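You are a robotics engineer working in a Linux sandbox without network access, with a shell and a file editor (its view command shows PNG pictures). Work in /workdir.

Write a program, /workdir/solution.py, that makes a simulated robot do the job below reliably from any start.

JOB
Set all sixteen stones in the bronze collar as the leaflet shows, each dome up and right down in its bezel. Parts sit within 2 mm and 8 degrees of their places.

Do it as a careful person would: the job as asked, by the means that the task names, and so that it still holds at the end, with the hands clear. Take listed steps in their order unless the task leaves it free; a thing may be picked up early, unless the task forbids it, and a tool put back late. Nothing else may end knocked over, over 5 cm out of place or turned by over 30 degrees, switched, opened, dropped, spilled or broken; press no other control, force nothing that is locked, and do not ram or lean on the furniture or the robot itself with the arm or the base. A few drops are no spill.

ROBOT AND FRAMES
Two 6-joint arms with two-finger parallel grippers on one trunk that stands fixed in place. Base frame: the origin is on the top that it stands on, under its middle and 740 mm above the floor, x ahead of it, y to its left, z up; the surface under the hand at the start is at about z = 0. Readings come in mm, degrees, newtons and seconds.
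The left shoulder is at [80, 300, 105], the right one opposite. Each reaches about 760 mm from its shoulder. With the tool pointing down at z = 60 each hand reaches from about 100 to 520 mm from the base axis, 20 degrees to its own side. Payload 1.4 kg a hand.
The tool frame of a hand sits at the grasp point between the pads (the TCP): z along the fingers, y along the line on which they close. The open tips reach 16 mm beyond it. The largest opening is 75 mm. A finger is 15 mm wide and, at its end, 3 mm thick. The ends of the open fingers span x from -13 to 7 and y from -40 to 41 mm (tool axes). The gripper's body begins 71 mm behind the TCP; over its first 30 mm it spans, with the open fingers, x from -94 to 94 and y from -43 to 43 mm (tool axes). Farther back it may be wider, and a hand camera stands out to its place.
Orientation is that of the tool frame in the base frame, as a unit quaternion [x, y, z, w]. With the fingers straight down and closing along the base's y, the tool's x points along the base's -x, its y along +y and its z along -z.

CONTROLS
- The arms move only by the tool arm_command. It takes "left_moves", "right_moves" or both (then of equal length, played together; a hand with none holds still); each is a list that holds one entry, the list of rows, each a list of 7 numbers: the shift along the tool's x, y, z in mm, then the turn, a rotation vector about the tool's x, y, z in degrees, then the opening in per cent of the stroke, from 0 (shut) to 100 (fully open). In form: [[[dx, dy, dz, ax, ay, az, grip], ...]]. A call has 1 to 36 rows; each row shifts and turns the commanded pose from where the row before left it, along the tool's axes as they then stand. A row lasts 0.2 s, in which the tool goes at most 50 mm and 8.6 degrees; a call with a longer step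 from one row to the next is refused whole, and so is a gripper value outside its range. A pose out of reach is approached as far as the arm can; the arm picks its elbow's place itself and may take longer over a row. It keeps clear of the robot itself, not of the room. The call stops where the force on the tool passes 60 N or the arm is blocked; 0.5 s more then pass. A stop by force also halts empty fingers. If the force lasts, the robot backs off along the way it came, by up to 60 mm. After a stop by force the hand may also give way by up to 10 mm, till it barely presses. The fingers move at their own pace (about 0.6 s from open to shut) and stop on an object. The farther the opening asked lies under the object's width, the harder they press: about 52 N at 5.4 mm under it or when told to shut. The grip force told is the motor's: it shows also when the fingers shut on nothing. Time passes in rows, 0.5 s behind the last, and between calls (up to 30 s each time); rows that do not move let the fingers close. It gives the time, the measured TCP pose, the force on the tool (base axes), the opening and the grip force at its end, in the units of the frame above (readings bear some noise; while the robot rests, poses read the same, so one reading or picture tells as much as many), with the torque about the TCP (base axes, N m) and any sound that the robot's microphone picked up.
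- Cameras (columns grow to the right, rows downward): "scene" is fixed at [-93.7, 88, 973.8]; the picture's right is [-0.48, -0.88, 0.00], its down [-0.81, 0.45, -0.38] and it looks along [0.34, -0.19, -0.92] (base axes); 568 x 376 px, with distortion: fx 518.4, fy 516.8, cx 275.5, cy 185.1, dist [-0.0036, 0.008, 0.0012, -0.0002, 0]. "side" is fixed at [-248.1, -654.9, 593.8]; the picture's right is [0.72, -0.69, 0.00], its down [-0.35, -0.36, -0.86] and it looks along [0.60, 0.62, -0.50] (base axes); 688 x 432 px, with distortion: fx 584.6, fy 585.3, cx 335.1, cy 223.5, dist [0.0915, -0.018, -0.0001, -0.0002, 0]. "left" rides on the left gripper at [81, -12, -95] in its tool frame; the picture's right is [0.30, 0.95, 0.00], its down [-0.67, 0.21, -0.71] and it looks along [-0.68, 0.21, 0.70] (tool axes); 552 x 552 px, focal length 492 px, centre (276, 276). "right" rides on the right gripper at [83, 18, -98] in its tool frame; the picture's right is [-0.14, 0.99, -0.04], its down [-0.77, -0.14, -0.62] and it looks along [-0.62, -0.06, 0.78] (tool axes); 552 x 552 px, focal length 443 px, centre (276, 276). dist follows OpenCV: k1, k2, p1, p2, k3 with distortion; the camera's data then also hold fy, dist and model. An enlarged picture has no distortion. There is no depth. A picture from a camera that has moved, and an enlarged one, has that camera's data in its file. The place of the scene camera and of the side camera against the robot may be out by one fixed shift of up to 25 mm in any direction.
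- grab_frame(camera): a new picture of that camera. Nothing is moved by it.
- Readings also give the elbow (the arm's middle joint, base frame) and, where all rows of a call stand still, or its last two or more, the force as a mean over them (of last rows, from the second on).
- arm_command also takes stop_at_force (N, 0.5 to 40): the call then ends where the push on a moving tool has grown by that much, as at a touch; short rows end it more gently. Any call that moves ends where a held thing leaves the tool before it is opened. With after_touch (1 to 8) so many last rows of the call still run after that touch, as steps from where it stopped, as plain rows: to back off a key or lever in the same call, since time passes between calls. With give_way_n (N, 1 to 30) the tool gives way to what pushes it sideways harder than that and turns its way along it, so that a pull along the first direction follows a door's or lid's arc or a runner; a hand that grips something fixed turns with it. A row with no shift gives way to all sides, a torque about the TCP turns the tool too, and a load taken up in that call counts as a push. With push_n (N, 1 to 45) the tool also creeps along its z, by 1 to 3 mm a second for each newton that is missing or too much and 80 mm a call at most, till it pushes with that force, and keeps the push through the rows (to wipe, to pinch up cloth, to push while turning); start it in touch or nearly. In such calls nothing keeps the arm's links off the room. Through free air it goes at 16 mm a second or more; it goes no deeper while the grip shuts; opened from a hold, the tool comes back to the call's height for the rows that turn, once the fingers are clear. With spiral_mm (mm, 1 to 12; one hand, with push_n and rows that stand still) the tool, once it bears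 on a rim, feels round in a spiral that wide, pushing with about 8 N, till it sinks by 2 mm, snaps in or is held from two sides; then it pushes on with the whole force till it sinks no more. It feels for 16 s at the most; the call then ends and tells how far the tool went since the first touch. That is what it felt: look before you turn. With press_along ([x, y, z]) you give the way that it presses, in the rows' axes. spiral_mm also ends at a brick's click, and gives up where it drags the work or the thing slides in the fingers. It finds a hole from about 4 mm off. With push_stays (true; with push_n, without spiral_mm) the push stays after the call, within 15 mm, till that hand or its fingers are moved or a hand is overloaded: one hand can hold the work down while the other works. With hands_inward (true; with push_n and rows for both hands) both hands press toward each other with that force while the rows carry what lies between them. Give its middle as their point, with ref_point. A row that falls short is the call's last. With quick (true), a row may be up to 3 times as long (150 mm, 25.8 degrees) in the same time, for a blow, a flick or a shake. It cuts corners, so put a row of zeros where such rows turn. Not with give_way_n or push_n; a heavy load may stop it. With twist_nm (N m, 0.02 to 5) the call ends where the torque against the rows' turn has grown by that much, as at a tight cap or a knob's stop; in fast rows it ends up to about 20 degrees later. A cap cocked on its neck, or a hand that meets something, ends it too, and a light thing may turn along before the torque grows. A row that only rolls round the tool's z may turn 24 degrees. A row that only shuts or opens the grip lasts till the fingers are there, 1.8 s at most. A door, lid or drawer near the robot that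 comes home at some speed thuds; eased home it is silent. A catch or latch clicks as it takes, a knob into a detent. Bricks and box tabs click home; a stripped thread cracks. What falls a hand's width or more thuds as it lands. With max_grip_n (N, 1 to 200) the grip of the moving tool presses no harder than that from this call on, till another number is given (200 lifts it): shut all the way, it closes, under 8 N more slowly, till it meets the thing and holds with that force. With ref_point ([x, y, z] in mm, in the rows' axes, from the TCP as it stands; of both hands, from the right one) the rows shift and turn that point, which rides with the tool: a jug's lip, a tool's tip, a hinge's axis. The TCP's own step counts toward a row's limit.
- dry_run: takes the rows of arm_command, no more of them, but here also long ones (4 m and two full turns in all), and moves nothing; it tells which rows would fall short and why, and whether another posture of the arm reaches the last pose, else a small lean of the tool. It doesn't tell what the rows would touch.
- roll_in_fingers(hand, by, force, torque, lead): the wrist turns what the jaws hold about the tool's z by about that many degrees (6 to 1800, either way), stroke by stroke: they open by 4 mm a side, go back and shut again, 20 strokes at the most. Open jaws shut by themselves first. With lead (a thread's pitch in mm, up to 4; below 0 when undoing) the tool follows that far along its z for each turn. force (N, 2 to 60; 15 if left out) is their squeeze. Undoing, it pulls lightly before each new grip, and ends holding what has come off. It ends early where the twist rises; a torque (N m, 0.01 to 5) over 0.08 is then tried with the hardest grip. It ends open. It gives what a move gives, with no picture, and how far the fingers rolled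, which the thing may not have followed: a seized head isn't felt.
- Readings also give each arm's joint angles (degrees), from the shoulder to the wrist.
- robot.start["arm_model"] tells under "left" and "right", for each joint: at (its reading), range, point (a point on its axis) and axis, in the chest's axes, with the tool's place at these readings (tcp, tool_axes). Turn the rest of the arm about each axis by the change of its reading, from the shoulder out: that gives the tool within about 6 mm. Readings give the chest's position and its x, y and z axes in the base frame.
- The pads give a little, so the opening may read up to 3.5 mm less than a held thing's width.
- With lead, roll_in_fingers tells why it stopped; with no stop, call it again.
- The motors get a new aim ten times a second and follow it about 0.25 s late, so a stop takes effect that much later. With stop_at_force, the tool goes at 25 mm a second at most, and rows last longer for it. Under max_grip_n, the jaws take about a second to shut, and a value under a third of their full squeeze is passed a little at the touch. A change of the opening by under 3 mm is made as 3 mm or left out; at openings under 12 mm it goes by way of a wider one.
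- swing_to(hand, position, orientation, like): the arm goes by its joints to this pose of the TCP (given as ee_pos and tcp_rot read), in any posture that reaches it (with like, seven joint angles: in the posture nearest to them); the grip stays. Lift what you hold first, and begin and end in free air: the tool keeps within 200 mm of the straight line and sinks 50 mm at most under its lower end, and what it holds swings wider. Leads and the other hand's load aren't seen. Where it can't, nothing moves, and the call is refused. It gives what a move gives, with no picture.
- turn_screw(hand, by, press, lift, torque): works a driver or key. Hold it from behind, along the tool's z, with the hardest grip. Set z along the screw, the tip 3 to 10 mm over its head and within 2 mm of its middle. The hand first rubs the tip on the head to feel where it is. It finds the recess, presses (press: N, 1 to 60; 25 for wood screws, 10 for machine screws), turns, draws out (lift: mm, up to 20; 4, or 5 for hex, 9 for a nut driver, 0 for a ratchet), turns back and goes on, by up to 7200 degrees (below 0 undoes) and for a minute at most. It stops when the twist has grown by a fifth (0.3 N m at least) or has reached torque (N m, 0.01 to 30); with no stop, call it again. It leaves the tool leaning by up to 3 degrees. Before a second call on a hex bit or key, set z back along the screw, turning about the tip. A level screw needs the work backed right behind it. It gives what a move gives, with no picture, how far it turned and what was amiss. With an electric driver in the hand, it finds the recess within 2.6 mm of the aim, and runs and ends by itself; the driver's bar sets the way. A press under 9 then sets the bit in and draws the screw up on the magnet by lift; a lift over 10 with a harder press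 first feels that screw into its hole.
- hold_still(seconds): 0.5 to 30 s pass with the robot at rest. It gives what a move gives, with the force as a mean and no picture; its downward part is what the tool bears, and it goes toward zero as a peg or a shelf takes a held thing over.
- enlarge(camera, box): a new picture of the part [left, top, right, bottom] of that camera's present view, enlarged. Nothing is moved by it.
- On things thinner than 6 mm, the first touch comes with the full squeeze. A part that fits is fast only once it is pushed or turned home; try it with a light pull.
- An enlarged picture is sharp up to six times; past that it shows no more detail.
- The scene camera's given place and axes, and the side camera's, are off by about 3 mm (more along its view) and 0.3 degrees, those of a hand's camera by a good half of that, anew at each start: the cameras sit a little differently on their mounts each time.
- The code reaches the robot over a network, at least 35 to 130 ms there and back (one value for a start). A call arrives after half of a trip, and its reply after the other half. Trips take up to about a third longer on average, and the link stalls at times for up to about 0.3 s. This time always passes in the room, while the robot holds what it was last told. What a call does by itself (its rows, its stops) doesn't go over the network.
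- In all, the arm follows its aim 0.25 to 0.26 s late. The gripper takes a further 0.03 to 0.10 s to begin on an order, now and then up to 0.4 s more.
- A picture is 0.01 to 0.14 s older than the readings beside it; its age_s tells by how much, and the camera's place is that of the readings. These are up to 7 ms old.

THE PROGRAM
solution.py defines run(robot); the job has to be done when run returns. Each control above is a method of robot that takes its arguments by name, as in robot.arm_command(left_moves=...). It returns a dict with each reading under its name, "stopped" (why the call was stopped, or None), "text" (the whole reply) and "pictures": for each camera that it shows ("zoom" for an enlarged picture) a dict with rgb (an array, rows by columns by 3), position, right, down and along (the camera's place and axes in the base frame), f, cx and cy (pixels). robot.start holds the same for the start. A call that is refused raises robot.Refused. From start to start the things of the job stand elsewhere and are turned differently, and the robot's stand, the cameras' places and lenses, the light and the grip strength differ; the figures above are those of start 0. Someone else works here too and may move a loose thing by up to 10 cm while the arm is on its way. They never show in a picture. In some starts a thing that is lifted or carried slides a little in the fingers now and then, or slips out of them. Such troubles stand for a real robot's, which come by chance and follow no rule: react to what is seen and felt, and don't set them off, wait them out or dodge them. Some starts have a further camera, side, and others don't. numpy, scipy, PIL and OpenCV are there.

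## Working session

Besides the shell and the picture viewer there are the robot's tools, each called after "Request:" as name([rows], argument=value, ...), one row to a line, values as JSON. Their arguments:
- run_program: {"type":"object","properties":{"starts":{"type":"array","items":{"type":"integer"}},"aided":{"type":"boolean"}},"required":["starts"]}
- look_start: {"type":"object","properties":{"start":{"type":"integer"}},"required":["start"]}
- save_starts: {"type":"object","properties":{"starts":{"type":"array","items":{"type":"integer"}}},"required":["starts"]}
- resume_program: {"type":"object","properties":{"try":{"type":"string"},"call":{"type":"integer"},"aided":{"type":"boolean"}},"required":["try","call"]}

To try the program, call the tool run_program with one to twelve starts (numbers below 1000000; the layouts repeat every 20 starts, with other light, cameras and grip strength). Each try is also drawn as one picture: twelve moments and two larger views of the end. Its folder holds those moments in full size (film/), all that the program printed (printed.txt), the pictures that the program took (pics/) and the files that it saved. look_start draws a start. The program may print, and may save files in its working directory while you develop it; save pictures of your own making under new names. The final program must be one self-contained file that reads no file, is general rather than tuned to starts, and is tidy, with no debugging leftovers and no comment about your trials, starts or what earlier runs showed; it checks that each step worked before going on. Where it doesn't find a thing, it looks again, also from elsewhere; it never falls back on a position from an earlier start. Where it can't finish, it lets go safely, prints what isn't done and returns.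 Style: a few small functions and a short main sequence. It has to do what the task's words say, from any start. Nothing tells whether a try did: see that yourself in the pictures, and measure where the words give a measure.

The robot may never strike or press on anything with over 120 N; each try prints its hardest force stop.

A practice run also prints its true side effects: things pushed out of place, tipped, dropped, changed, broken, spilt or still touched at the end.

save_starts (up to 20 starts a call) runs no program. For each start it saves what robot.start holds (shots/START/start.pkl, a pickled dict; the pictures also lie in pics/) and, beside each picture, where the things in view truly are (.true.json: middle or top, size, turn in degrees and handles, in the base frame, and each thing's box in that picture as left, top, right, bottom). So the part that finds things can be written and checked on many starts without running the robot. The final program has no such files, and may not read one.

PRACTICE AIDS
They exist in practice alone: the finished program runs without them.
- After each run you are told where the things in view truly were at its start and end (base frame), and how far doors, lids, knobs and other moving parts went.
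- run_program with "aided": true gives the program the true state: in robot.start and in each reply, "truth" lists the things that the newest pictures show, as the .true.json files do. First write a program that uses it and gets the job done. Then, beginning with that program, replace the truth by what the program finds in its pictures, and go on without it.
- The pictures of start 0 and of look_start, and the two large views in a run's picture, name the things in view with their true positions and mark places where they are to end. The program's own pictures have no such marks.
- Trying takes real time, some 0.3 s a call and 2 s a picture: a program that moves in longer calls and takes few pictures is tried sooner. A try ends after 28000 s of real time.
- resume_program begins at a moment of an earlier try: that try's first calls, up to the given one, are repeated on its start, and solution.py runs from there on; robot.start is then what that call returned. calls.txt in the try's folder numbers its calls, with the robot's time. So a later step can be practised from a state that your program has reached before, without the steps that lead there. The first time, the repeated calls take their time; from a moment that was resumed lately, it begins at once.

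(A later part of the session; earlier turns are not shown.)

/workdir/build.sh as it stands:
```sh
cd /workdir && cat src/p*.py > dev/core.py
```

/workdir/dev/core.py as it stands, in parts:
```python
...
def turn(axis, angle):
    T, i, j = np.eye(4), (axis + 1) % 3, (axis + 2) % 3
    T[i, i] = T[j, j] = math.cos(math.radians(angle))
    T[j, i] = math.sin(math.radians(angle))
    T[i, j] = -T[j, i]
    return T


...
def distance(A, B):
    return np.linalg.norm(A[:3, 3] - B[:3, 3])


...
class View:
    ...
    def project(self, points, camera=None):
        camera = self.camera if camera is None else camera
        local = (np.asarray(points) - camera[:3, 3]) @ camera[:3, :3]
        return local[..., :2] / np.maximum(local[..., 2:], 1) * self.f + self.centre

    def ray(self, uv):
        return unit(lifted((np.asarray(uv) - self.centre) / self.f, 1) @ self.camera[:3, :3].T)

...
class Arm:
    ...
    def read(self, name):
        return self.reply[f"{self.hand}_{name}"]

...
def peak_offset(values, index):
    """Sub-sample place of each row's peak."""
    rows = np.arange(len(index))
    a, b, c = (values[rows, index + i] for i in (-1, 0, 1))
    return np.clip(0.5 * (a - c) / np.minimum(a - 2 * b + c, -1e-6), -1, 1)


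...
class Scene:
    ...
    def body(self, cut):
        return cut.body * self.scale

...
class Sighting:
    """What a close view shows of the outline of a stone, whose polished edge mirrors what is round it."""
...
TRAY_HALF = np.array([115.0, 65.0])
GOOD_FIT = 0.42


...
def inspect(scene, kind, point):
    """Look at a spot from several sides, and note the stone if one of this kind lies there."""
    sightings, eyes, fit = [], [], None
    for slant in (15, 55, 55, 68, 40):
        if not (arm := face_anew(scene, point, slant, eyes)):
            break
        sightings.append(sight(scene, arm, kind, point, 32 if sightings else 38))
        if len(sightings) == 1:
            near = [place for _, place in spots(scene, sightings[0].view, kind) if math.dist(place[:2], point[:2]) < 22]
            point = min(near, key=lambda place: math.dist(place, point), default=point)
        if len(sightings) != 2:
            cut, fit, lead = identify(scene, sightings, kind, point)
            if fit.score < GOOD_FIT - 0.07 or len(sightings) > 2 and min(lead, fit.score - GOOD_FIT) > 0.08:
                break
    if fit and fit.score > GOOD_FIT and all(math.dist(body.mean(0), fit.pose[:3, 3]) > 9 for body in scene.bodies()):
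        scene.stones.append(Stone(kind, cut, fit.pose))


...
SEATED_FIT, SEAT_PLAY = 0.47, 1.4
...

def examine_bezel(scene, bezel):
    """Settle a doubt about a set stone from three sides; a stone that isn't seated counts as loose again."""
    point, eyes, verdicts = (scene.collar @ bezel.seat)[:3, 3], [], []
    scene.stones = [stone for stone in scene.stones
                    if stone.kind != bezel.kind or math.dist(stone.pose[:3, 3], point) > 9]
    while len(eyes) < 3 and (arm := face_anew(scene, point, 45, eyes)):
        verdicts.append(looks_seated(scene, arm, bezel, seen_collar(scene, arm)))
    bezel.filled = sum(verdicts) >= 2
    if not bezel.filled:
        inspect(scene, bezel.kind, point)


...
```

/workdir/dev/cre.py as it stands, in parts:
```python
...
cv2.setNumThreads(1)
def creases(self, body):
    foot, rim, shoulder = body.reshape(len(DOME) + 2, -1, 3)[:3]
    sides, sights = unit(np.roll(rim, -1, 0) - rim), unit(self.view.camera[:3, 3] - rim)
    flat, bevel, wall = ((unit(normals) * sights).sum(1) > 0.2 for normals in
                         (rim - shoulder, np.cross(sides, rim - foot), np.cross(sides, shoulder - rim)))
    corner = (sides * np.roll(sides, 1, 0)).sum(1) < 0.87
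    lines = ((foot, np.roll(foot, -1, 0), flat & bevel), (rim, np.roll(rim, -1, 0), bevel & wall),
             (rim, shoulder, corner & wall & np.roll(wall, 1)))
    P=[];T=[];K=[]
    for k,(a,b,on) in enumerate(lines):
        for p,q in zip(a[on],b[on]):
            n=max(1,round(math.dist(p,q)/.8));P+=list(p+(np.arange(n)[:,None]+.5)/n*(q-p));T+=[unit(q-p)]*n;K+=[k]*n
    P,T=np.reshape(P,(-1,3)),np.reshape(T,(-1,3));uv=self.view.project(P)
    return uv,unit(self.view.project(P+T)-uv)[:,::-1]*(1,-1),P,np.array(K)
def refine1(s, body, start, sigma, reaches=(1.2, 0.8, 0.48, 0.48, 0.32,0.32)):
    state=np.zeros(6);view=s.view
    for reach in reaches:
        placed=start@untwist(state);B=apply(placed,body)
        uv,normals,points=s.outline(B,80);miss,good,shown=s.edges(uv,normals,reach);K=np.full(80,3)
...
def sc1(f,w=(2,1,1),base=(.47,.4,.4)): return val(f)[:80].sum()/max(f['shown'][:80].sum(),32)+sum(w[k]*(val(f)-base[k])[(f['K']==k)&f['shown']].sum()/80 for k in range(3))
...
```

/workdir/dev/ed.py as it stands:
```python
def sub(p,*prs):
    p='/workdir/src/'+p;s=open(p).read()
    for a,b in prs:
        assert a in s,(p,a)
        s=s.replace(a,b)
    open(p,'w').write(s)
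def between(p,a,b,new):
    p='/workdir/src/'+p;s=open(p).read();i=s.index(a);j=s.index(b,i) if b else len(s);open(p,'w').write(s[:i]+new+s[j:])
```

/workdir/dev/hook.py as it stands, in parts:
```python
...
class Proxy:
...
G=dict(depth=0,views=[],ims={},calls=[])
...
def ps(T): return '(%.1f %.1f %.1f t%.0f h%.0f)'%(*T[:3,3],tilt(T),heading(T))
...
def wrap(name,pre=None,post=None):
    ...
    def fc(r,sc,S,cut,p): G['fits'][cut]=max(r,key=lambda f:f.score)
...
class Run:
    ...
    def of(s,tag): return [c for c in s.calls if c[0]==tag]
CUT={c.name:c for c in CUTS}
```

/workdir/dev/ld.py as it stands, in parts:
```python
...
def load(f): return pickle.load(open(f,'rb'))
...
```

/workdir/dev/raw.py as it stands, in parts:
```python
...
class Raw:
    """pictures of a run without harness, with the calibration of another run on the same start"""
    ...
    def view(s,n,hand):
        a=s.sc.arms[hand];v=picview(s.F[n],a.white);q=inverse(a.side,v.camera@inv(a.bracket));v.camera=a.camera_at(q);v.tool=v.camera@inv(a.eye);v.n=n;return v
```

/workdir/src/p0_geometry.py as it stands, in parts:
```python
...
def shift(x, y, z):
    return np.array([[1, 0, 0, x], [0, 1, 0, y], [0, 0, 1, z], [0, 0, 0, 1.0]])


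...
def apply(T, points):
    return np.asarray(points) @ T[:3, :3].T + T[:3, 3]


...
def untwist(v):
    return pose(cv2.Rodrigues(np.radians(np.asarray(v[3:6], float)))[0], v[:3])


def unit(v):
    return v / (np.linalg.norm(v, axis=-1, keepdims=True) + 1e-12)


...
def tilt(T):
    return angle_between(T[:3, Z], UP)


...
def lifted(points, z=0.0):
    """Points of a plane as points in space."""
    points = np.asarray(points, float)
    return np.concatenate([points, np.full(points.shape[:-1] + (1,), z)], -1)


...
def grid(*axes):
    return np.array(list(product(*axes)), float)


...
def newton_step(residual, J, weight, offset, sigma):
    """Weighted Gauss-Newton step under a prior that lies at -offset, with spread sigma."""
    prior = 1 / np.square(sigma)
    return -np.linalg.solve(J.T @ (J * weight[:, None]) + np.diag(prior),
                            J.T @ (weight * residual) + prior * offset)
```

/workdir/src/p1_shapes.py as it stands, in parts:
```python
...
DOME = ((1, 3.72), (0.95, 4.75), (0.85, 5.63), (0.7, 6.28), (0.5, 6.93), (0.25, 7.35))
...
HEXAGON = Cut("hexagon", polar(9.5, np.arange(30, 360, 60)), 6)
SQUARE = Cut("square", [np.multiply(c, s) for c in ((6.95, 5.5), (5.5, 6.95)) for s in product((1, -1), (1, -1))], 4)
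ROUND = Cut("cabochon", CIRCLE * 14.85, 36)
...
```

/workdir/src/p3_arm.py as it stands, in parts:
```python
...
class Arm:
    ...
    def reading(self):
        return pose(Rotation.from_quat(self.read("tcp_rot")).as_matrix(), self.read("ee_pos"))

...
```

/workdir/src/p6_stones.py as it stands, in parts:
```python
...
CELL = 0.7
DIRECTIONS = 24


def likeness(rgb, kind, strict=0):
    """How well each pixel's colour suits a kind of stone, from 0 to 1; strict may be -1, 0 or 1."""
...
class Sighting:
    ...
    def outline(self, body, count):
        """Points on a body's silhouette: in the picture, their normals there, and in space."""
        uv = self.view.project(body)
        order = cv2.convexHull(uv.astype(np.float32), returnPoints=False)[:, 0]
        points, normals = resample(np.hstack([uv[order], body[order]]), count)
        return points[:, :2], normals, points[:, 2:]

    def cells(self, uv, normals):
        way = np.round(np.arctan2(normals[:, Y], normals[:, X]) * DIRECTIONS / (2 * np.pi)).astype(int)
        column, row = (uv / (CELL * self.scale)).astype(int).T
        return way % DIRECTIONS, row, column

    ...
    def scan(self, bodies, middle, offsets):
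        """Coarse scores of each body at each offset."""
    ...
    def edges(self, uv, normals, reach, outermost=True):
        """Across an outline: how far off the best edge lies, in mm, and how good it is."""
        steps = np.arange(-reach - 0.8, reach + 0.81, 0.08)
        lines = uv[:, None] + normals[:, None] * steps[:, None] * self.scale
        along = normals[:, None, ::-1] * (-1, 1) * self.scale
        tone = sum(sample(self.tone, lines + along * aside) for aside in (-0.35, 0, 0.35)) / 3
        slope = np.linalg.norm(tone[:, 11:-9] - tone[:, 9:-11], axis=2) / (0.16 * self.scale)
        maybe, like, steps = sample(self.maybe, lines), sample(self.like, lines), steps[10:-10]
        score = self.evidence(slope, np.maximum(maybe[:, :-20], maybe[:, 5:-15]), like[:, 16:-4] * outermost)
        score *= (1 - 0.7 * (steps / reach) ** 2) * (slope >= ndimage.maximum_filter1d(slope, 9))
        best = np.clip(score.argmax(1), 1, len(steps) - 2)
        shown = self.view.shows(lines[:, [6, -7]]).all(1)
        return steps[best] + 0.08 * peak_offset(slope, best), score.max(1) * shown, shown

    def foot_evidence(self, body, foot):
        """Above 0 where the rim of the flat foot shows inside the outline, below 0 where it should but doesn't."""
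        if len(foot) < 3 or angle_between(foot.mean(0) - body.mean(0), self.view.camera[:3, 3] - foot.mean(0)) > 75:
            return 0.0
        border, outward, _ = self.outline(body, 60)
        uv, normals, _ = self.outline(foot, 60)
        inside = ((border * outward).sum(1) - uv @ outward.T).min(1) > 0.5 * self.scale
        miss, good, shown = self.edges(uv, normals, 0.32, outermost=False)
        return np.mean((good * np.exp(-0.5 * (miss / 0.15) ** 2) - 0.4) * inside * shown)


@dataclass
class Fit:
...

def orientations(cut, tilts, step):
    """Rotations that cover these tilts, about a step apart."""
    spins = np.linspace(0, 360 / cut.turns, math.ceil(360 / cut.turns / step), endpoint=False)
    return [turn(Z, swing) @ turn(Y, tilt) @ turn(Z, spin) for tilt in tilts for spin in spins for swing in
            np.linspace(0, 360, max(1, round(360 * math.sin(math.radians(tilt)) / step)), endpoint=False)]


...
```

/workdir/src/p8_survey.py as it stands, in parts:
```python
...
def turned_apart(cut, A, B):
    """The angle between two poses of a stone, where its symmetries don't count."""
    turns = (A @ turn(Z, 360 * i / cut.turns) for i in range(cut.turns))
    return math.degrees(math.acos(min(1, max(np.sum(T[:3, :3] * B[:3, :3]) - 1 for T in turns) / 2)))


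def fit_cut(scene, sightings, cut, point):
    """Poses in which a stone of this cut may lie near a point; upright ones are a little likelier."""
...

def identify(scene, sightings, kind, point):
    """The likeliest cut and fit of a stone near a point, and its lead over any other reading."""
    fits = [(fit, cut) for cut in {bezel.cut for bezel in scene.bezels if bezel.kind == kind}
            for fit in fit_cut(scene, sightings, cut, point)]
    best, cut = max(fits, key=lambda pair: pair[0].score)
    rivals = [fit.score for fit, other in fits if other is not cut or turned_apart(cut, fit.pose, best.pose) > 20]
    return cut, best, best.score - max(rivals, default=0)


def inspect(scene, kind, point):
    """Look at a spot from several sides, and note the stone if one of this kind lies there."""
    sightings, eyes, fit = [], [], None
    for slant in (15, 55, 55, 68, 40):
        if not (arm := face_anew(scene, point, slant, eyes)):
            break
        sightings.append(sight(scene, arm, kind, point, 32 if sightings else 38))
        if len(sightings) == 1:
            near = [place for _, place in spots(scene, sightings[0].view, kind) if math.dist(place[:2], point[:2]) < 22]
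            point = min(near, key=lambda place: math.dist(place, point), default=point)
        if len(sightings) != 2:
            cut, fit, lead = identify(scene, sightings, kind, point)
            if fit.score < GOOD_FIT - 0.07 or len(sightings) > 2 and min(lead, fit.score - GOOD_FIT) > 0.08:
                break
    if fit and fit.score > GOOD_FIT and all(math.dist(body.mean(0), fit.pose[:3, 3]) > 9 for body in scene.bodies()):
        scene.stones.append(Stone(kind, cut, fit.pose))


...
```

```bash
cd /workdir && cat dev/hook.py dev/raw.py dev/sol_hook.py dev/sum.sh; for i in 57 58 59; do echo "--- $i"; cat dev/t$i.py; done
```

```text
"""logging harness"""
from ld import *
import core,os,traceback,resource,copy
CAP=3200;FAULT=[0,0];RNG=np.random.default_rng()
class Cap(BaseException): pass
class Proxy:
    def __init__(s,r,n=0): s.r=r;s.n=n;s.start=r.start;s.Refused=r.Refused;s.clock=r.start.get('clock',0);s.truth=r.start.get('truth')
    def __getattr__(s,k):
        f=getattr(s.r,k)
        def g(**kw):
            if s.n>CAP: raise Cap()
            a=G.get('sc') and G['sc'].working;key=a and a.hand+'_moves'
            if k=='arm_command' and a and a.load and len(kw[key][0])>8:
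                if RNG.random()<FAULT[1]:
                    v=RNG.uniform(-1,1,3)*(3,3,10);P('!! INJECT slide',v);p=shift(*a.load.pose[:3,3]);a.load.pose=p@shift(v[0],0,v[1])@turn(Y,v[2])@inv(p)@a.load.pose
                elif RNG.random()<FAULT[0]:
                    rows=kw[key][0];f(**{key:[rows[:RNG.integers(len(rows)//2,len(rows)+1)]]});f(**{key:[[[0]*6+[60]]]});x=f(**{key:[[[0]*7]*2]});s.n+=3
                    P('!! INJECT drop',nm(a.load),x[a.hand+'_ee_pos']);x['stopped']='the held thing left the tool';return x
            s.n+=1;x=f(**kw);s.clock=x.get('clock',s.clock)
            if x.get('truth') and k!='arm_command': s.truth=x['truth']
            t=x.get('text','')
            if G.get('verbose') and k in('arm_command','dry_run'): P('TEXT',k,repr(t[:420]))
            if k=='arm_command':
                if x['stopped']: P('!! STOP',x['stopped'])
                if 'out of reach' in t: P('!! REACH',t[t.index('out of reach')+45:].split('\n')[0])
                for l in t.split('\n'):
                    if 'sound' in l.lower() or 'thud' in l.lower(): P('!! SOUND',l[:150])
                for h in('left','right'):
                    if h+'_moves' in kw and np.linalg.norm(x[h+'_contact_force'])>22: P('!! FORCE',h,x[h+'_contact_force'])
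            return x
        return g
G=dict(depth=0,views=[],ims={},calls=[])
def P(*a): print('%4d %4d %4d'%(G['px'].n,G['px'].clock,time.process_time()),' '*G['depth'],*a,file=G['out'])
def ps(T): return '(%.1f %.1f %.1f t%.0f h%.0f)'%(*T[:3,3],tilt(T),heading(T))
def nm(o): return o.kind[:5]+'-'+o.cut.name[:4]
def img(k,im): G['ims'].setdefault(k,[]).append(cv2.imencode('.jpg',im,[1,92])[1])
def wrap(name,pre=None,post=None):
    f=getattr(core,name)
    def g(*a,**k):
        if pre: pre(*a,**k)
        G['depth']+=bool(pre)
        try: r=f(*a,**k)
        except Trouble as e:
            if not hasattr(e,'said'): P('!! TROUBLE',name,e);e.said=1
            raise
        except Exception:
            if name not in('advance','check_collar'): raise
            P('!! CRASH',traceback.format_exc());G['crashes']=G.get('crashes',0)+1
            if G['crashes']>6: raise
            raise Trouble('CRASH')
        finally: G['depth']-=bool(pre)
        if post: post(r,*a,**k)
        return r
    g.__name__=name;setattr(core,name,g)
def state(sc):
    s=copy.copy(sc);s.arms=[copy.copy(a) for a in sc.arms]
    s.working=s.arms[sc.arms.index(sc.working)] if sc.working else None
    for a in s.arms:
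        a.robot=None;a.reply={k:v for k,v in a.reply.items() if k not in('pictures','arm_model','text','truth')};a.lens=copy.copy(a.lens);a.lens.rgb=None;a.lens.hidden=np.broadcast_to(np.uint8(0),a.lens.hidden.shape)[:,:0];a.shape=sc.arms[0].lens.hidden.shape
    return pickle.dumps(s)
def unstate(b,px=None):
    s=pickle.loads(b)
    for a in s.arms: a.robot=px;a.lens.hidden=np.zeros(a.shape,np.uint8)
    return s
def install():
    look=Arm.look
    def lk(arm,*a):
        v=look(arm,*a);v.n=G['px'].n+1
        G['views'].append(dict(n=v.n,hand=arm.hand,camera=v.camera,tool=v.tool,white=arm.white,width=arm.read('width'),truth=G['px'].truth));return v
    Arm.look=lk
    fol=Arm.follow
    def fl(arm,way):
        try: fol(arm,way)
        finally:
            m=twist(inv(forward(arm.side,way[-1]))@arm.reading())
            if np.linalg.norm(m[:3])>9 or np.linalg.norm(m[3:])>2.5 or G.get('verbose'): P('!! MISS',m.round(1),way[-1].round(0),len(way),'lo',np.min(way,0).round(0),'hi',np.max(way,0).round(0),arm.read('contact_force'))
    Arm.follow=fl
    def cp(tag,sc,*x): G['calls'].append((tag,G['px'].n,state(sc),x))
    wrap('calibrate',lambda sc:G.update(sc=sc),lambda r,sc:P('cal',round(sc.scale,3),ps(sc.collar),[(a.bracket-a.eye)[:3,3] for a in sc.arms],G['mis']))
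    wrap('fit_calibration',None,lambda r,a,s,*x:G.update(mis=(len(s),round(float(r[2]),2))))
    wrap('read_leaflet',lambda sc:cp('leaf',sc),lambda r,sc:P('leaflet',[b.kind[:3] for b in sc.bezels[::2]],[a.white for a in sc.arms]))
    wrap('take_stock',lambda sc:cp('stock',sc),lambda r,sc:P('stock',len(sc.stones),'trays',len(sc.trays),'missing',[k for k in(*KINDS,HOWLITE) if sc.misses(k)]))
    wrap('find_again',lambda sc,k:P('find_again',k,sc.last_handled))
    def sg(r,sc,arm,kind,p,*a): G['last']=r;G.setdefault('S',[]).append(r);del G['S'][:-6];G['views'][-1].update(kind=kind,p=p,hidden=cv2.imencode('.png',r.view.hidden)[1])
    wrap('sight',None,sg)
    def fc(r,sc,S,cut,p): G['fits'][cut]=max(r,key=lambda f:f.score)
    wrap('fit_cut',None,fc)
    def i0(sc,k,p): G.update(S=[],fits={},ns=len(sc.stones))
    def i1(r,sc,k,p):
        ok=len(sc.stones)>G['ns'];F=G['fits']
        G['calls'].append(('inspect',G['px'].n,None,(k,p,[s.view.n for s in G['S']],{c.name:(f.score,f.pose) for c,f in F.items()},ok)))
        if not F: P('inspect',k,p,'no fit',len(G['S']));return
        c=max(F,key=lambda c:F[c].score);f=F[c]
        P('inspect',k[:5],'OK' if ok else 'no',len(G['S']),c.name[:4],ps(f.pose),'h%.1f'%(f.pose[2,3]-sc.table()),'d%.0f'%math.dist(p,f.pose[:3,3]),[round(float(x.score),2) for x in F.values()])
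        for s in (G['S']*3)[:3]: img('inspect',draw(s.view,sc.body(c),f.pose,130,22,'%d %.2f%s'%(s.view.n,f.score,'' if ok else ' NO')))
    wrap('inspect',i0,i1)
    def a0(sc,b): cp('advance',sc,sc.bezels.index(b));P('== advance',sc.bezels.index(b),nm(b))
    wrap('advance',a0)
    wrap('pick',lambda sc,m:P('pick',m.arm.hand,nm(m.stone),ps(m.stone.pose),'slant %.0f w %.0f cost %.0f/%.0f'%(m.hold.slant,m.hold.width,m.cost,m.hold.cost)),lambda r,sc,m:P(' width',m.arm.read('width')))
    def ss(f,sc,arm,st,ex,*a):
        v=G['last'].view;e=st.pose if arm.load else inv(v.tool)@ex
        P('spot','held' if arm.load else 'lying','%.2f seen %.2f'%(f.score,f.seen),f.pose[:3,3].round(1),'d',(f.pose-e)[:3,3].round(1),twist(f.pose@inv(e))[3:].round(0))
        G['calls'].append(('spot',v.n,None,(st.kind,st.cut.name,e,f.pose,f.score,bool(arm.load))))
        img('spot',draw(v,sc.body(st.cut),v.tool@f.pose,160,20,'%d %.2f'%(v.n,f.score)))
    wrap('spot_stone',None,ss)
    wrap('put_down',lambda sc,arm,b=None:(cp('put',sc,sc.bezels.index(b) if b else None),P('put_down')),lambda r,sc,*a:P(' at',sc.last_handled))
    wrap('set_stone',lambda sc,arm,b:P('set'))
    wrap('let_go',lambda arm,*a:P('let_go',ps(arm.tool()@arm.load.pose) if arm.load else '','off',(arm.tool()-G['goal'])[:3,3] if a else '',arm.read('contact_force')))
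    wrap('seating_pose',None,lambda r,sc,arm,c,seat:(G.update(goal=r),P('tool-goal',(arm.tool()-r)[:3,3],twist(inv(r)@arm.tool())[3:].round(1))))
    def tc(r,v,c,s,*a):
        if len(a)>1:
            p=v.tool[:3,3];P('collar',r[1],round(r[2],2),apply(r[0]@inv(c),p)-p,twist(inv(c)@r[0])[3:]);G['views'][-1].update(hidden=cv2.imencode('.png',v.hidden)[1]);G['calls'].append(('track',v.n,None,(c,s,r)))
    wrap('track_collar',None,tc)
    wrap('relocate_collar',lambda sc:G.update(c0=sc.collar),lambda r,sc:P('collar stays') if sc.collar is G['c0'] else P('!! relocated',ps(G['c0']),ps(sc.collar)))
    wrap('refine',None,lambda r,*a,**k:G.update(R=G.get('R',[])[-1:]+[r]))
    def se(r,sc,arm,b,c):
        f=G['R'][-2];v=G['last'].view;P('seated' if r else '!! NOT SEATED' if f.seen>.3 else 'unseen',nm(b),'%.2f fl %.2f seen %.2f'%(f.score,G['R'][-1].score,f.seen),twist(inv(c@b.seat)@f.pose).round(1))
        G['calls'].append(('seated',v.n,None,(b.kind,b.cut.name,c@b.seat,f.score,r)))
        img('final' if G.get('fin') else 'spot',draw(v,sc.body(b.cut),f.pose,160,20,'%d S%d %.2f'%(v.n,r,f.score)))
    wrap('looks_seated',None,se)
    wrap('examine_bezel',lambda sc,b:P('examine_bezel',nm(b)),lambda r,sc,b:P('filled' if b.filled else '!! UNSET'))
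    wrap('check_collar',lambda sc:(cp('check',sc),P('== check'),G.update(fin=1)),lambda r,sc:G.update(fin=0))
    wrap('recover',lambda sc:P('recover'))
def main(robot,resume=None,body=None):
    G['out']=open('log.txt','w',buffering=1);G['px']=px=Proxy(robot)
    if resume:
        tag,n,b,x=next(c for c in load('/workdir/runs/%s/log.pkl'%resume[0])['calls'] if c[1]==resume[1] and c[2]);px.n=n
        sc=G['sc']=unstate(b,px);cuts={c.name:c for c in CUTS}
        for o in sc.stones+sc.bezels+[a.load for a in sc.arms if a.load]: o.cut=cuts[o.cut.name]
        Scene.__init__=lambda s,r:s.__dict__.update(sc.__dict__)
        G['mis']=0
        for k in ['make_room','calibrate','read_leaflet','take_stock'][:{'leaf':2,'stock':3}.get(tag,4)]: setattr(core,k,lambda sc:None)
    install();core.print=lambda t:P('PRINT',t) if ':' in t and not t.startswith('Not') else print(t)
    try: (body or core.run)(px)
    except Cap: P('!! CAP');print('CAP')
    except Exception: P('!! CRASH',traceback.format_exc());print('CRASH')
    if G.get('sc') and G['sc'].collar is not None: P('end filled',sum(b.filled for b in G['sc'].bezels))
    P('end mem',resource.getrusage(0).ru_maxrss//1024)
    pickle.dump(dict(views={v['n']:v for v in G['views']},calls=G['calls'],scene=state(G['sc']),truth0=robot.start.get('truth')),open('log.pkl','wb'))
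    for k,ims in G['ims'].items():
        per={'inspect':72}.get(k,50)
        for i in range(0,len(ims),per): mont([cv2.imdecode(x,1) for x in ims[i:i+per]],12 if k=='inspect' else 10,'%s%d.jpg'%(k,i//per))
class Run:
    def __init__(s,name):
        s.dir='/workdir/runs/'+name;s.d=load(s.dir+'/log.pkl');s.V=s.d['views'];s.calls=s.d['calls'];s.sc=s.state(s.d['scene'])
        s.F=dict(zip(sorted(s.V),sorted(glob.glob(s.dir+'/pics/*zoom.png'),key=lambda p:int(p.split('/')[-1][:-9]))[-len(s.V):]))
    def state(s,b):
        sc=unstate(b)
        for o in sc.stones+sc.bezels+[a.load for a in sc.arms if a.load]: o.cut=CUT[o.cut.name]
        return sc
    def view(s,n):
        e=s.V[n];v=picview(s.F[n],e['white']);v.read=v.camera;v.camera=e['camera'];v.tool=e['tool'];v.n=n;v.e=e;v.arm=s.sc.arms[e['hand']=='right']
        v.hide([apply(v.tool,b) for b in finger_bodies(e['width'])],1.0)
        if 'hidden' in e: v.hidden=cv2.imdecode(e['hidden'],0)
        return v
    def of(s,tag): return [c for c in s.calls if c[0]==tag]
CUT={c.name:c for c in CUTS}
from hook import *
class Raw:
    """pictures of a run without harness, with the calibration of another run on the same start"""
    def __init__(s,run,like):
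        s.sc=Run(like).sc
        F=sorted(glob.glob('/workdir/runs/%s/pics/*zoom.png'%run),key=lambda p:int(p.split('/')[-1][:-9]))
        C=[int(l.split()[0]) for l in open('/workdir/runs/%s/calls.txt'%run) if 'enlarge' in l][-len(F):]
        s.F=dict(zip(C,F))
    def view(s,n,hand):
        a=s.sc.arms[hand];v=picview(s.F[n],a.white);q=inverse(a.side,v.camera@inv(a.bracket));v.camera=a.camera_at(q);v.tool=v.camera@inv(a.eye);v.n=n;return v
import sys
sys.path.insert(0,'/workdir/dev')
import hook
def run(robot): hook.main(robot)
# summary of a run's logs
for d in runs/$1*; do echo "#### $d"; grep -E '!!| cal |stock|end mem' $d/log.txt | cut -c1-150 | awk '{k=$0; sub(/^ *[0-9]+ +[0-9]+ +[0-9]+ +/,"",k); c[k]++; if(c[k]<3) print}' | tr -s ' ' | head -${2:-25}; done
--- 57
from cre import *
D=load('out/hyp2.pkl')
for cn in CUT:
    print(cn,end=': ')
    for k in range(4):
        for sl in (slice(0,1),slice(1,3)):
            v=np.concatenate([val(f)[(f['K']==k)&f['shown']] for d in D if d['cut']==cn for F in d['F'][sl] for f in F]);print('%.2f'%v.mean() if len(v) else '-',end=' ')
        print('|',end=' ')
    print()
def score(F,w,base): return np.mean([val(f)[:80].sum()/max(f['shown'][:80].sum(),32)+sum(w[k]*(val(f)-base[k])[(f['K']==k)&f['shown']].sum()/80 for k in range(3)) for f in F])
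for w,base in(((0,0,0),(0,0,0)),((1,1,0),(.4,.4,.4)),((1,1,1),(.4,.4,.4)),((1,1,1),(.45,.45,.35)),((2,2,1),(.45,.45,.35))):
    print(w,base)
    for cn in CUT:
        for up in(1,0):
            L=sorted(score(d['F'][0],w,base)-max(score(F,w,base) for F in d['F'][1:]) for d in D if d['cut']==cn and (tilt(d['H'][0][1])<20)==up)
            if cn!='large drop': print('  ',cn[:4],up,np.round(L[:5],2),'%.2f'%np.median(L),end='\n'*(1-up))
--- 58
from cre import *
def job(name):
    r=Run(name);out=[]
    for c in r.of('seated'):
        k,cn,seat,s0,ok=c[3]
        if s0<.4: continue
        s,F=seated_fits(r.view(c[1]),k,CUT[cn],seat,r.sc);out.append(dict(run=name,n=c[1],kind=k,cut=cn,seat=seat,F=F,ok=ok,px=s.scale))
    return out
if __name__=='__main__':
    r=Raw('027_start209','028_start209');sc=r.sc
    V=[r.view(n,0) for n in (507,511,515,519,523)];p=np.array([421,222,5.]);S=[Sighting(v,'lapis',p) for v in V];body=sc.body(SQUARE)
    for k in (3,5):
        seen=[]
        for f in sorted(fit_cut(sc,S[:k],SQUARE,p),key=lambda f:-f.score):
            if all(turned_apart(SQUARE,f.pose,g.pose)>20 for g in seen): seen.append(f)
        for f in seen[:4]: print(k,'%.2f'%f.score,ps(f.pose),np.array([max(sc1(refine1(s,body,T0,[1]*6)) for T0 in(f.pose,coarse(s,body,f.pose))) for s in S[:k]]))
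    b=max((b for b in sc.bezels if b.kind=='lapis' and b.cut is SQUARE),key=lambda b:(sc.collar@b.seat)[1,3]);ims=[];N=[]
    for n in [775]+[n for n in r.F if 1500<n<1951]:
        for hand in(0,1):
            v=r.view(n,hand);seat=sc.collar@b.seat
            if v.f<700 or np.linalg.norm(v.project(seat[:3,3])-np.array(v.hidden.shape)/2)>5*v.px_per_mm(seat[:3,3]): continue
            s=Sighting(v,'lapis',seat[:3,3]);T=refine1(s,body,coarse(s,body,seat@turn(Y,180),6),[1,1,1,.1,.1,.1])['pose']@turn(Y,180)
            s,F=seated_fits(v,'lapis',SQUARE,T,sc);x=np.array([sc1(f) for f in F]);N.append((n,x[0],x[1]));ims.append(pic(s,F[1],133,'%d %.2f'%(n,x[1]-x[0])));break
    print(np.sort([b-a for n,a,b in N]));mont(ims,12,'out/show.jpg')
    names=[f.split('/')[-2] for f in sorted(glob.glob('/workdir/runs/02[468]_*/log.pkl'))]
    with Pool(2) as P_: D=sum(P_.map(job,names,1),[])
    pickle.dump(D,open('out/seat.pkl','wb'))
    for key in sorted({(d['kind'],d['cut']) for d in D}):
        L=sorted(sc1(d['F'][0])-max(map(sc1,d['F'][1:])) for d in D if (d['kind'],d['cut'])==key);print(key,len(L),np.round(L[:6],2),np.percentile(L,[10,50]))
--- 59
from cre import *
D=load('out/seat.pkl');L=lambda d:sc1(d['F'][0])-max(map(sc1,d['F'][1:]));A=[];B=[]
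for d in sorted(D,key=L)[:10]:
    r=Run(d['run']);s=Sighting(r.view(d['n']),d['kind'],d['seat'][:3,3]);print(d['run'],d['n'],d['kind'],d['ok'],np.array([sc1(f) for f in d['F']]),d['F'][0]['state'],d['px'])
    A.append(pic(s,d['F'][0],160,'%.2f'%L(d)));B.append(pic(s,max(d['F'][1:],key=sc1),160))
mont(A+B,10,'out/show.jpg')
```

```bash
cd /workdir && cp -r src bak/src5 && grep -n "refine(\|search(" src/*.py && cat dev/t56.py dev/ed.py && cat > dev/t60.py <<'E'
from cre import *
D=load('out/seat.pkl');H=load('out/hyp2.pkl')
for w,b in(((2,1,1),(.47,.4,.4)),((2,1,1),(.45,.45,.45)),((2,.5,1),(.45,.45,.45)),((2,0,1),(.45,.45,.45)),((1.5,1.5,1.5),(.45,.45,.45)),((1,1,1),(.45,.45,.45))):
    s=lambda f:sc1(f,w,b)
    L=np.sort([s(d['F'][0])-max(map(s,d['F'][1:])) for d in D]);S=np.sort([s(d['F'][0]) for d in D if d['ok']])
    print(w,b,'seat',L[:10].round(2),np.percentile(L,[2,10,50]).round(2),'abs',np.percentile(S,[0,.5,2,10,50]).round(2))
    L=np.sort([np.mean([s(f) for f in d['F'][0]])-max(np.mean([s(f) for f in F]) for F in d['F'][1:]) for d in H]);print('    hyp',len(L),L[:8].round(2),np.percentile(L,[10,50]).round(2))
E
python dev/t60.py
```

```text
src/p6_stones.py:114:def refine(sightings, body, start, sigma, slack=0.6, reaches=(1.6, 1.2, 0.8, 0.48, 0.48, 0.32)):
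src/p6_stones.py:148:def search(sightings, body, rotations, middle, span, count, doubt=20.0):
src/p6_stones.py:154:    fits = [refine(sightings, body, start, [3] * 3 + [doubt] * 3) for start in starts]
src/p7_calibrate.py:56:        fit = search([Sighting(view, RUBBER, corner)], tip - corner, [np.eye(4)], corner, (7, 7, 0), 1, 0.3)[0]
src/p8_survey.py:115:    fits = search(sightings, body, orientations(cut, [0], 8), point, (8, 8, 11), 2, 1.0)
src/p8_survey.py:116:    fits += search(sightings, body, orientations(cut, range(18, 181, 18), 18), point + 4 * UP, (7, 7, 14), 16)
src/p8_survey.py:120:        fits += search(sightings, body, tumbled, best[:3, 3], (3, 3, 3), 2)
src/p9b_handle.py:15:    fits = [refine([sighting], body, pivot @ guess, sigma, 0.01, (1.6, 1.2, 0.8, 0.8)) for guess in guesses]
src/p9b_handle.py:159:    fit, flipped = (refine([sighting], body, seat @ turn(Y, flip), (0.6, 0.6, 0.6, 2, 2, 2), 0.01) for flip in (0, 180))
from cre import *
D=load('out/hyp.pkl')
def job(name):
    r=Run(name);out=[]
    for d in D:
        if d['run']!=name: continue
        S=[Sighting(r.view(n),d['kind'],r.V[n]['p']) for n in d['ns']];body=r.sc.body(CUT[d['cut']])
        d['F']=[[max((refine1(s,body,T0,[1,1,1,1,1,1]) for T0 in (T,coarse(s,body,T))),key=lambda f:(val(f)-.3).sum()) for s in S] for _,T in d['H']];out.append(d)
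    return out
if __name__=='__main__':
    with Pool(2) as P_: E=sum(P_.map(job,sorted({d['run'] for d in D}),1),[])
    pickle.dump(E,open('out/hyp2.pkl','wb'))

def sub(p,*prs):
    p='/workdir/src/'+p;s=open(p).read()
    for a,b in prs:
        assert a in s,(p,a)
        s=s.replace(a,b)
    open(p,'w').write(s)
def between(p,a,b,new):
    p='/workdir/src/'+p;s=open(p).read();i=s.index(a);j=s.index(b,i) if b else len(s);open(p,'w').write(s[:i]+new+s[j:])
(2, 1, 1) (0.47, 0.4, 0.4) seat [-0.25 -0.22 -0.09 -0.05 -0.04 -0.02 -0.02 -0.    0.    0.01] [0.08 0.18 0.46] abs [0.43 0.5  0.56 0.63 0.77]
    hyp 383 [0.06 0.1  0.13 0.14 0.15 0.15 0.15 0.15] [0.21 0.32]
(2, 1, 1) (0.45, 0.45, 0.45) seat [-0.25 -0.22 -0.09 -0.05 -0.03 -0.02 -0.02 -0.01 -0.01  0.  ] [0.09 0.19 0.45] abs [0.42 0.49 0.56 0.63 0.77]
    hyp 383 [0.07 0.1  0.13 0.14 0.14 0.14 0.15 0.15] [0.2  0.31]
(2, 0.5, 1) (0.45, 0.45, 0.45) seat [-0.18 -0.16 -0.06 -0.04 -0.02 -0.01 -0.   -0.    0.01  0.01] [0.09 0.17 0.44] abs [0.42 0.49 0.56 0.63 0.77]
    hyp 383 [0.05 0.1  0.11 0.13 0.14 0.14 0.14 0.14] [0.19 0.29]
(2, 0, 1) (0.45, 0.45, 0.45) seat [-0.11 -0.09 -0.05 -0.04 -0.04 -0.03 -0.03 -0.02 -0.01 -0.  ] [0.06 0.15 0.42] abs [0.42 0.49 0.56 0.63 0.77]
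    hyp 383 [0.04 0.08 0.09 0.1  0.12 0.12 0.12 0.13] [0.17 0.27]
(1.5, 1.5, 1.5) (0.45, 0.45, 0.45) seat [-0.29 -0.27 -0.13 -0.1  -0.08 -0.07 -0.05 -0.04 -0.02 -0.02] [0.09 0.19 0.4 ] abs [0.4  0.49 0.55 0.62 0.77]
    hyp 383 [0.07 0.11 0.11 0.11 0.12 0.13 0.13 0.13] [0.2  0.31]
(1, 1, 1) (0.45, 0.45, 0.45) seat [-0.2  -0.19 -0.1  -0.09 -0.09 -0.08 -0.06 -0.05 -0.04 -0.04] [0.04 0.13 0.3 ] abs [0.42 0.49 0.56 0.63 0.77]
    hyp 383 [0.05 0.09 0.09 0.1  0.1  0.1  0.1  0.1 ] [0.15 0.24]
```

```bash
cd /workdir && cat > /tmp/e.py <<'E'
import sys;sys.path.insert(0,'dev')
from ed import *
between('p6_stones.py','    def foot_evidence','@dataclass','\n')
sub('p6_stones.py',('''    def cells(self''','''    def creases(self, body):
        """The same for a stone's edges that show inside its silhouette, and how telling each point is."""
        foot, rim, shoulder = body.reshape(len(DOME) + 2, -1, 3)[:3]
        sides, sights = unit(np.roll(rim, -1, 0) - rim), unit(self.view.camera[:3, 3] - rim)
        flat, bevel, wall = ((unit(normals) * sights).sum(1) > 0.2 for normals in
                             (rim - shoulder, np.cross(sides, rim - foot), np.cross(sides, shoulder - rim)))
        corner = ((sides * np.roll(sides, 1, 0)).sum(1) < 0.87) & wall & np.roll(wall, 1)
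        rows = []
        for starts, ends, shown, weight in ((foot, np.roll(foot, -1, 0), flat & bevel, 2),
                                            (rim, np.roll(rim, -1, 0), bevel & wall, 1), (rim, shoulder, corner, 1)):
            for a, b in zip(starts[shown], ends[shown]):
                count = max(1, round(math.dist(a, b) / 0.8))
                rows += [(*a + (i + 0.5) / count * (b - a), *b, weight) for i in range(count)]
        points, ends, weights = np.split(np.reshape(rows, (-1, 7)), (3, 6), 1)
        uv = self.view.project(points)
        return uv, unit(self.view.project(ends) - uv)[:, ::-1] * (1, -1), points, weights[:, 0]

    def cells(self'''),
('''        return steps[best] + 0.08 * peak_offset(slope, best), score.max(1) * shown, shown

''','''        return steps[best] + 0.08 * peak_offset(slope, best), score.max(1) * shown, shown

    def motions(self, uv, normals, points, axes, middle):
        """How far points on an outline move along their normals as the body shifts and turns in these axes."""
        outward = unit(self.view.ray(uv + normals) - self.view.ray(uv)) @ axes
        return np.hstack([outward, np.radians(np.cross((points - middle) @ axes, outward))])

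'''))
between('p6_stones.py','def refine(','def orientations','''def robust_step(J, miss, good, reach, state, spread):
    """A step toward the edges that heeds stray ones little, and what each is still missed by."""
    left = miss
    for softness in (reach / 2, reach / 4, reach / 4):
        step = newton_step(-miss, J, 10 * good / (1 + (left / softness) ** 2) ** 2, state, spread)
        left = miss - J @ step
    return step, good * np.exp(-0.5 * (left / (0.4 * reach)) ** 2)


def refine(sightings, body, start, sigma, slack=0.6, reaches=REACHES):
    """Fit a body's outlines to the edges; sigma is the doubt about its pose, slack that about each view."""
    state, spread = np.zeros(6 + 2 * len(sightings)), np.r_[sigma, [slack] * 2 * len(sightings)]
    for reach in reaches:
        placed, parts = start @ untwist(state), []
        for i, sighting in zip(range(6, len(state), 2), sightings):
            uv, normals, points = sighting.outline(apply(placed, body), POINTS)
            J = np.zeros((POINTS, len(state)))
            J[:, :6], J[:, i:i + 2] = sighting.motions(uv, normals, points, start[:3, :3], placed[:3, 3]), normals
            parts.append((J, *sighting.edges(uv + state[i:i + 2] * sighting.scale, normals, reach)))
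        J, miss, good, shown = map(np.concatenate, zip(*parts))
        step, match = robust_step(J, miss, good, reach, state, spread)
        state = state + step
    score = match.mean() / max(shown.mean(), 0.4) - 0.01 * np.mean(np.square(state[6:] / slack))
    return Fit(start @ untwist(state), score, shown.mean())


def scrutinise(sighting, body, start, sigma):
    """Fit a stone to one view by its inner edges too, which tell its flat foot from its dome."""
    state = np.zeros(6)
    for reach in REACHES:
        placed = start @ untwist(state)
        lines = [(*sighting.outline(apply(placed, body), POINTS), np.zeros(POINTS))]
        lines += [sighting.creases(apply(placed, body))] if reach < 0.6 else []
        uv, normals, points, weights = map(np.concatenate, zip(*lines))
        miss, good, shown = sighting.edges(uv, normals, reach, outermost=weights[:, None] == 0)
        J = sighting.motions(uv, normals, points, start[:3, :3], placed[:3, 3])
        step, match = robust_step(J, miss, good, reach, state, sigma)
        state = state + step
    seen, inner = shown[:POINTS].mean(), np.sum(weights * (match - 0.45) * shown) / POINTS
    return Fit(start @ untwist(state), match[:POINTS].mean() / max(seen, 0.4) + inner, seen)


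''')
sub('p6_stones.py',('DIRECTIONS = 24\n','DIRECTIONS = 24\nPOINTS = 80\nREACHES = (1.6, 1.2, 0.8, 0.48, 0.48, 0.32)\n'),("and what each is still missed by.","and how well each is then matched."))
between('p8_survey.py','def identify','def inspect','''def rate(sighting, body, lying):
    """How well one view bears out that a stone lies so, though the view may be placed a little off."""
    offsets = lifted(grid(*[np.arange(-3, 3.1, 0.5)] * 2)) @ sighting.view.camera[:3, :3].T
    best = offsets[sighting.scan([apply(lying, body)], lying[:3, 3], offsets).argmax()]
    return max(scrutinise(sighting, body, start, np.ones(6)).score for start in (lying, shift(*best) @ lying))


def identify(scene, sightings, kind, point):
    """The likeliest cut and fit of a stone near a point, and its lead over any other reading."""
    fits = [(cut, fit) for cut in {bezel.cut for bezel in scene.bezels if bezel.kind == kind}
            for fit in fit_cut(scene, sightings, cut, point)]
    readings = []
    for cut, fit in sorted(fits, key=lambda pair: -pair[1].score):
        if len(readings) < 7 and all(cut is not c or turned_apart(cut, fit.pose, f.pose) > 20 for c, f in readings):
            readings.append((cut, fit))
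    ratings = [np.mean([rate(sighting, scene.body(cut), fit.pose) for sighting in sightings]) + 0.5 * fit.score
               for cut, fit in readings]
    return *readings[np.argmax(ratings)], np.ptp(sorted([0, *ratings])[-2:])


''')
E
python /tmp/e.py; sh build.sh; cat dev/t55.py; ls -d runs/*/log.pkl | cut -d/ -f2 | cut -c1-3 | uniq -c
```

```text
import os;os.environ['OMP_NUM_THREADS']=os.environ['OPENBLAS_NUM_THREADS']='1'
from raw import *
from multiprocessing import Pool
cv2.setNumThreads(1)
def job(name):
    r=Run(name);out=[];last=None
    for c in r.of('inspect'):
        k,p,ns,F,ok=c[3]
        if not ok or len(ns)<3: continue
        cn=max(F,key=lambda x:F[x][0]);cut=CUT[cn];T=F[cn][1]
        if cut not in(SQUARE,HEXAGON,ROUND) and tilt(T)<20 and c[1]%3: continue
        if name=='026_start63' and c[1]>1250 or name=='024_start51' and c[1]>900: continue
        p=r.V[ns[-1]]['p'];S=[Sighting(r.view(n),k,r.V[n]['p']) for n in ns];seen=[]
        for f in sorted(fit_cut(r.sc,S,cut,p),key=lambda f:-f.score):
            if all(turned_apart(cut,f.pose,g.pose)>20 for g in seen): seen.append(f)
        out.append(dict(run=name,n=c[1],kind=k,cut=cn,ns=ns,p=p,H=[(f.score,f.pose) for f in seen[:6]]))
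    return out
if __name__=='__main__':
    names=[f.split('/')[-2] for f in sorted(glob.glob('/workdir/runs/02[468]_*/log.pkl'))]
    with Pool(os.cpu_count()) as P_: D=sum(P_.map(job,names,1),[])
    pickle.dump(D,open('out/hyp.pkl','wb'))
    for cn in CUT:
        for up in(1,0):
            L=sorted(d['H'][0][0]-d['H'][1][0] for d in D if d['cut']==cn and (tilt(d['H'][0][1])<20)==up)
            if L: print(cn,up,len(L),np.round(L[:8],2),'med %.2f'%np.median(L))
      4 005
      1 007
      7 008
      1 009
      2 010
      2 011
      1 012
      6 013
      2 014
      1 015
      6 019
      9 020
      9 024
      1 025
      8 026
     10 028
      1 029
```

```bash
cd /workdir && cat > dev/t61.py <<'E'
import os;os.environ['OMP_NUM_THREADS']=os.environ['OPENBLAS_NUM_THREADS']='1'
from raw import *
from multiprocessing import Pool
cv2.setNumThreads(1)
def job(name):
    r=Run(name);out=[]
    for c in r.of('inspect'):
        k,p,ns,F,ok=c[3]
        if len(ns)<3: continue
        cn=max(F,key=lambda x:F[x][0]);cut=CUT[cn];T=F[cn][1]
        if ok and cut not in(SQUARE,HEXAGON,ROUND) and tilt(T)<20 and c[1]%4: continue
        S=[Sighting(r.view(n),k,r.V[n]['p']) for n in ns];t=time.time()
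        c2,f,lead=identify(r.sc,S,k,r.V[ns[-1]]['p'])
        out.append(dict(run=name,n=c[1],kind=k,cut=cn,ns=ns,ok=ok,s0=F[cn][0],T0=T,cut2=c2.name,f=f,lead=lead,same=c2 is cut and turned_apart(cut,T,f.pose)<20,t=time.time()-t))
    return out
if __name__=='__main__':
    r=Raw('027_start209','028_start209');sc=r.sc
    V=[r.view(n,0) for n in (507,511,515,519,523)];p=np.array([421,222,5.]);S=[Sighting(v,'lapis',p) for v in V]
    for k in (1,3,4,5): c,f,l=identify(sc,S[:k],'lapis',p);print(k,c.name,ps(f.pose),'%.2f %.2f'%(f.score,l),flush=True)
    names=[f.split('/')[-2] for f in sorted(glob.glob('/workdir/runs/02[468]_*/log.pkl'))]
    with Pool(2) as P_: D=sum(P_.map(job,names,1),[])
    pickle.dump(D,open('out/id.pkl','wb'))
    print(len(D),np.mean([d['t'] for d in D]),np.percentile([d['lead'] for d in D if d['ok']],[0,1,3,10,25,50]))
    for d in D:
        if (d['ok'] and (not d['same'] or d['lead']<.12)) or d['ok']!=(d['f'].score>GOOD_FIT): print(d['run'],d['ns'],d['kind'],d['ok'],d['same'],d['cut'],'%.2f'%d['s0'],ps(d['T0']),'->',d['cut2'],'%.2f'%d['f'].score,ps(d['f'].pose),'%.2f'%d['lead'])
E
timeout 3000 python dev/t61.py
```

```text
1 square (418.9 215.0 17.2 t8 h128) 0.81 0.03
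3 square (422.9 218.9 4.8 t178 h127) 0.61 0.03
4 square (420.6 217.8 5.8 t180 h127) 0.67 0.28
5 square (420.8 218.3 5.6 t179 h37) 0.67 0.28
524 1.674731933433591 [0.08 0.16 0.21 0.26 0.32 0.4 ]
024_start51 [1669, 1673, 1677] carnelian False True oval 0.52 (265.6 84.4 41.3 t0 h21) -> oval 0.49 (265.6 84.4 41.2 t0 h23) 0.18
024_start51 [1769, 1773, 1777, 1781, 1785] carnelian False True oval 0.42 (266.2 84.6 41.2 t14 h18) -> oval 0.42 (266.2 84.6 41.2 t14 h18) 0.03
024_start51 [1842, 1846, 1850] carnelian False True oval 0.53 (265.6 84.6 41.1 t1 h21) -> oval 0.53 (265.6 84.6 41.1 t1 h21) 0.21
024_start51 [1888, 1892, 1896] carnelian False True oval 0.55 (265.6 84.6 41.3 t1 h22) -> oval 0.55 (265.6 84.6 41.3 t1 h22) 0.27
024_start51 [1934, 1938, 1942] carnelian False True oval 0.53 (265.6 84.6 41.2 t3 h22) -> oval 0.48 (265.5 84.5 41.1 t3 h-157) 0.14
024_start51 [1980, 1984, 1988] carnelian False True oval 0.53 (265.6 84.5 41.3 t1 h21) -> oval 0.53 (265.6 84.5 41.3 t1 h21) 0.22
024_start51 [2080, 2084, 2088] carnelian False True oval 0.53 (265.4 84.4 41.4 t3 h22) -> oval 0.53 (265.4 84.4 41.4 t3 h22) 0.28
024_start51 [2126, 2130, 2134] carnelian False True oval 0.53 (265.5 84.4 41.3 t0 h21) -> oval 0.53 (265.5 84.4 41.3 t0 h21) 0.23
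024_start51 [2245, 2249, 2253] carnelian False True oval 0.53 (265.6 84.4 41.2 t0 h21) -> oval 0.53 (265.6 84.4 41.2 t0 h22) 0.24
024_start51 [2399, 2403, 2407] carnelian False True oval 0.55 (265.6 84.6 41.2 t1 h21) -> oval 0.55 (265.6 84.6 41.2 t1 h21) 0.26
024_start51 [2445, 2449, 2453] carnelian False True oval 0.53 (265.5 84.5 41.3 t1 h-159) -> oval 0.44 (265.9 84.6 42.3 t0 h23) 0.19
024_start51 [2545, 2549, 2553] carnelian False True oval 0.53 (265.7 84.4 41.3 t4 h22) -> oval 0.53 (265.7 84.4 41.3 t4 h22) 0.24
024_start51 [2591, 2595, 2599] carnelian False True oval 0.53 (265.5 84.6 41.2 t3 h22) -> oval 0.53 (265.5 84.6 41.2 t3 h22) 0.22
024_start51 [2656, 2660, 2664] carnelian False True oval 0.51 (265.5 84.3 41.2 t4 h22) -> oval 0.51 (265.5 84.3 41.2 t4 h22) 0.20
026_start62 [901, 905, 909, 914, 918] malachite True True cabochon 0.65 (421.6 -154.7 6.6 t41 h-155) -> cabochon 0.65 (421.6 -154.8 6.6 t40 h1) 0.08
026_start69 [429, 433, 437, 441, 445] malachite True True cabochon 0.62 (368.7 44.7 4.7 t90 h-4) -> cabochon 0.61 (368.6 44.8 4.7 t90 h5) 0.11
026_start72 [893, 897, 901, 905, 909] lapis True True square 0.49 (226.0 61.4 42.0 t1 h28) -> square 0.42 (225.9 61.2 42.0 t7 h117) 0.14
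```

```bash
cd /workdir && cat > /tmp/e.py <<'E'
import sys;sys.path.insert(0,'dev')
from ed import *
sub('p8_survey.py',("GOOD_FIT = 0.42\n","POOR_FIT, GOOD_FIT, SURE_FIT, SURE_LEAD = 0.35, 0.42, 0.5, 0.2\n"),
("if fit.score < GOOD_FIT - 0.07 or len(sightings) > 2 and min(lead, fit.score - GOOD_FIT) > 0.08:","if fit.score < POOR_FIT or len(sightings) > 2 and fit.score > SURE_FIT and lead > SURE_LEAD:"))
between('p9b_handle.py','    fit, flipped = (refine','def examine_bezel','''    ways = product((X, Y), (0, 90, 180, 270)) if bezel.cut is SQUARE else [(Y, 180)]
    fit, *rivals = (scrutinise(sighting, body, lying, (0.6, 0.6, 0.6, 2, 2, 2))
                    for lying in (seat, *(seat @ turn(axis, angle) for axis, angle in ways if angle)))
    return fit.score > max(SEATED_FIT, *(rival.score for rival in rivals)) and distance(fit.pose, seat) < SEAT_PLAY


''')
sub('p9b_handle.py',("product((X, Y), (0, 90, 180, 270)) if","product((X, Y), (90, 180, 270)) if"),("in ways if angle)))","in tumbles)))"),("    ways = product","    tumbles = product"))
s=open('dev/hook.py').read()
s=s.replace("wrap('refine',None,lambda r,*a,**k:G.update(R=G.get('R',[])[-1:]+[r]))","wrap('scrutinise',None,lambda r,*a,**k:G.update(R=G.get('R',[])[-7:]+[r]))")
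s=s.replace("f=G['R'][-2];v=","f,*R=G['R'][-7 if b.cut is SQUARE else -2:];v=").replace("G['R'][-1].score","max(x.score for x in R)")
s=s.replace("""    def fc(r,sc,S,cut,p): G['fits'][cut]=max(r,key=lambda f:f.score)
    wrap('fit_cut',None,fc)""","""    wrap('identify',None,lambda r,*a:G.update(fits={r[0]:r[1]},lead=r[2]))""").replace("[round(float(x.score),2) for x in F.values()])","'%.2f lead %.2f'%(f.score,G['lead']))")
open('dev/hook.py','w').write(s)
E
python /tmp/e.py; sh build.sh; cp dev/sol_hook.py solution.py; sed -n '/^def looks_seated/,/^def examine_bezel/p' dev/core.py
```

```text
def looks_seated(scene, arm, bezel, collar):
    """Whether the outline that shows above the rim is that of a stone which sits dome up and right down."""
    seat, body = collar @ bezel.seat, scene.body(bezel.cut)
    sighting = sight(scene, arm, bezel.kind, seat[:3, 3])
    whole, top = (sighting.view.cover(apply(seat, part), 2 * sighting.scale)
                  for part in (body, np.maximum(body, (-np.inf, -np.inf, 1))))
    sighting.view.hidden |= whole & ~top
    tumbles = product((X, Y), (90, 180, 270)) if bezel.cut is SQUARE else [(Y, 180)]
    fit, *rivals = (scrutinise(sighting, body, lying, (0.6, 0.6, 0.6, 2, 2, 2))
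                    for lying in (seat, *(seat @ turn(axis, angle) for axis, angle in tumbles)))
    return fit.score > max(SEATED_FIT, *(rival.score for rival in rivals)) and distance(fit.pose, seat) < SEAT_PLAY


def examine_bezel(scene, bezel):
```

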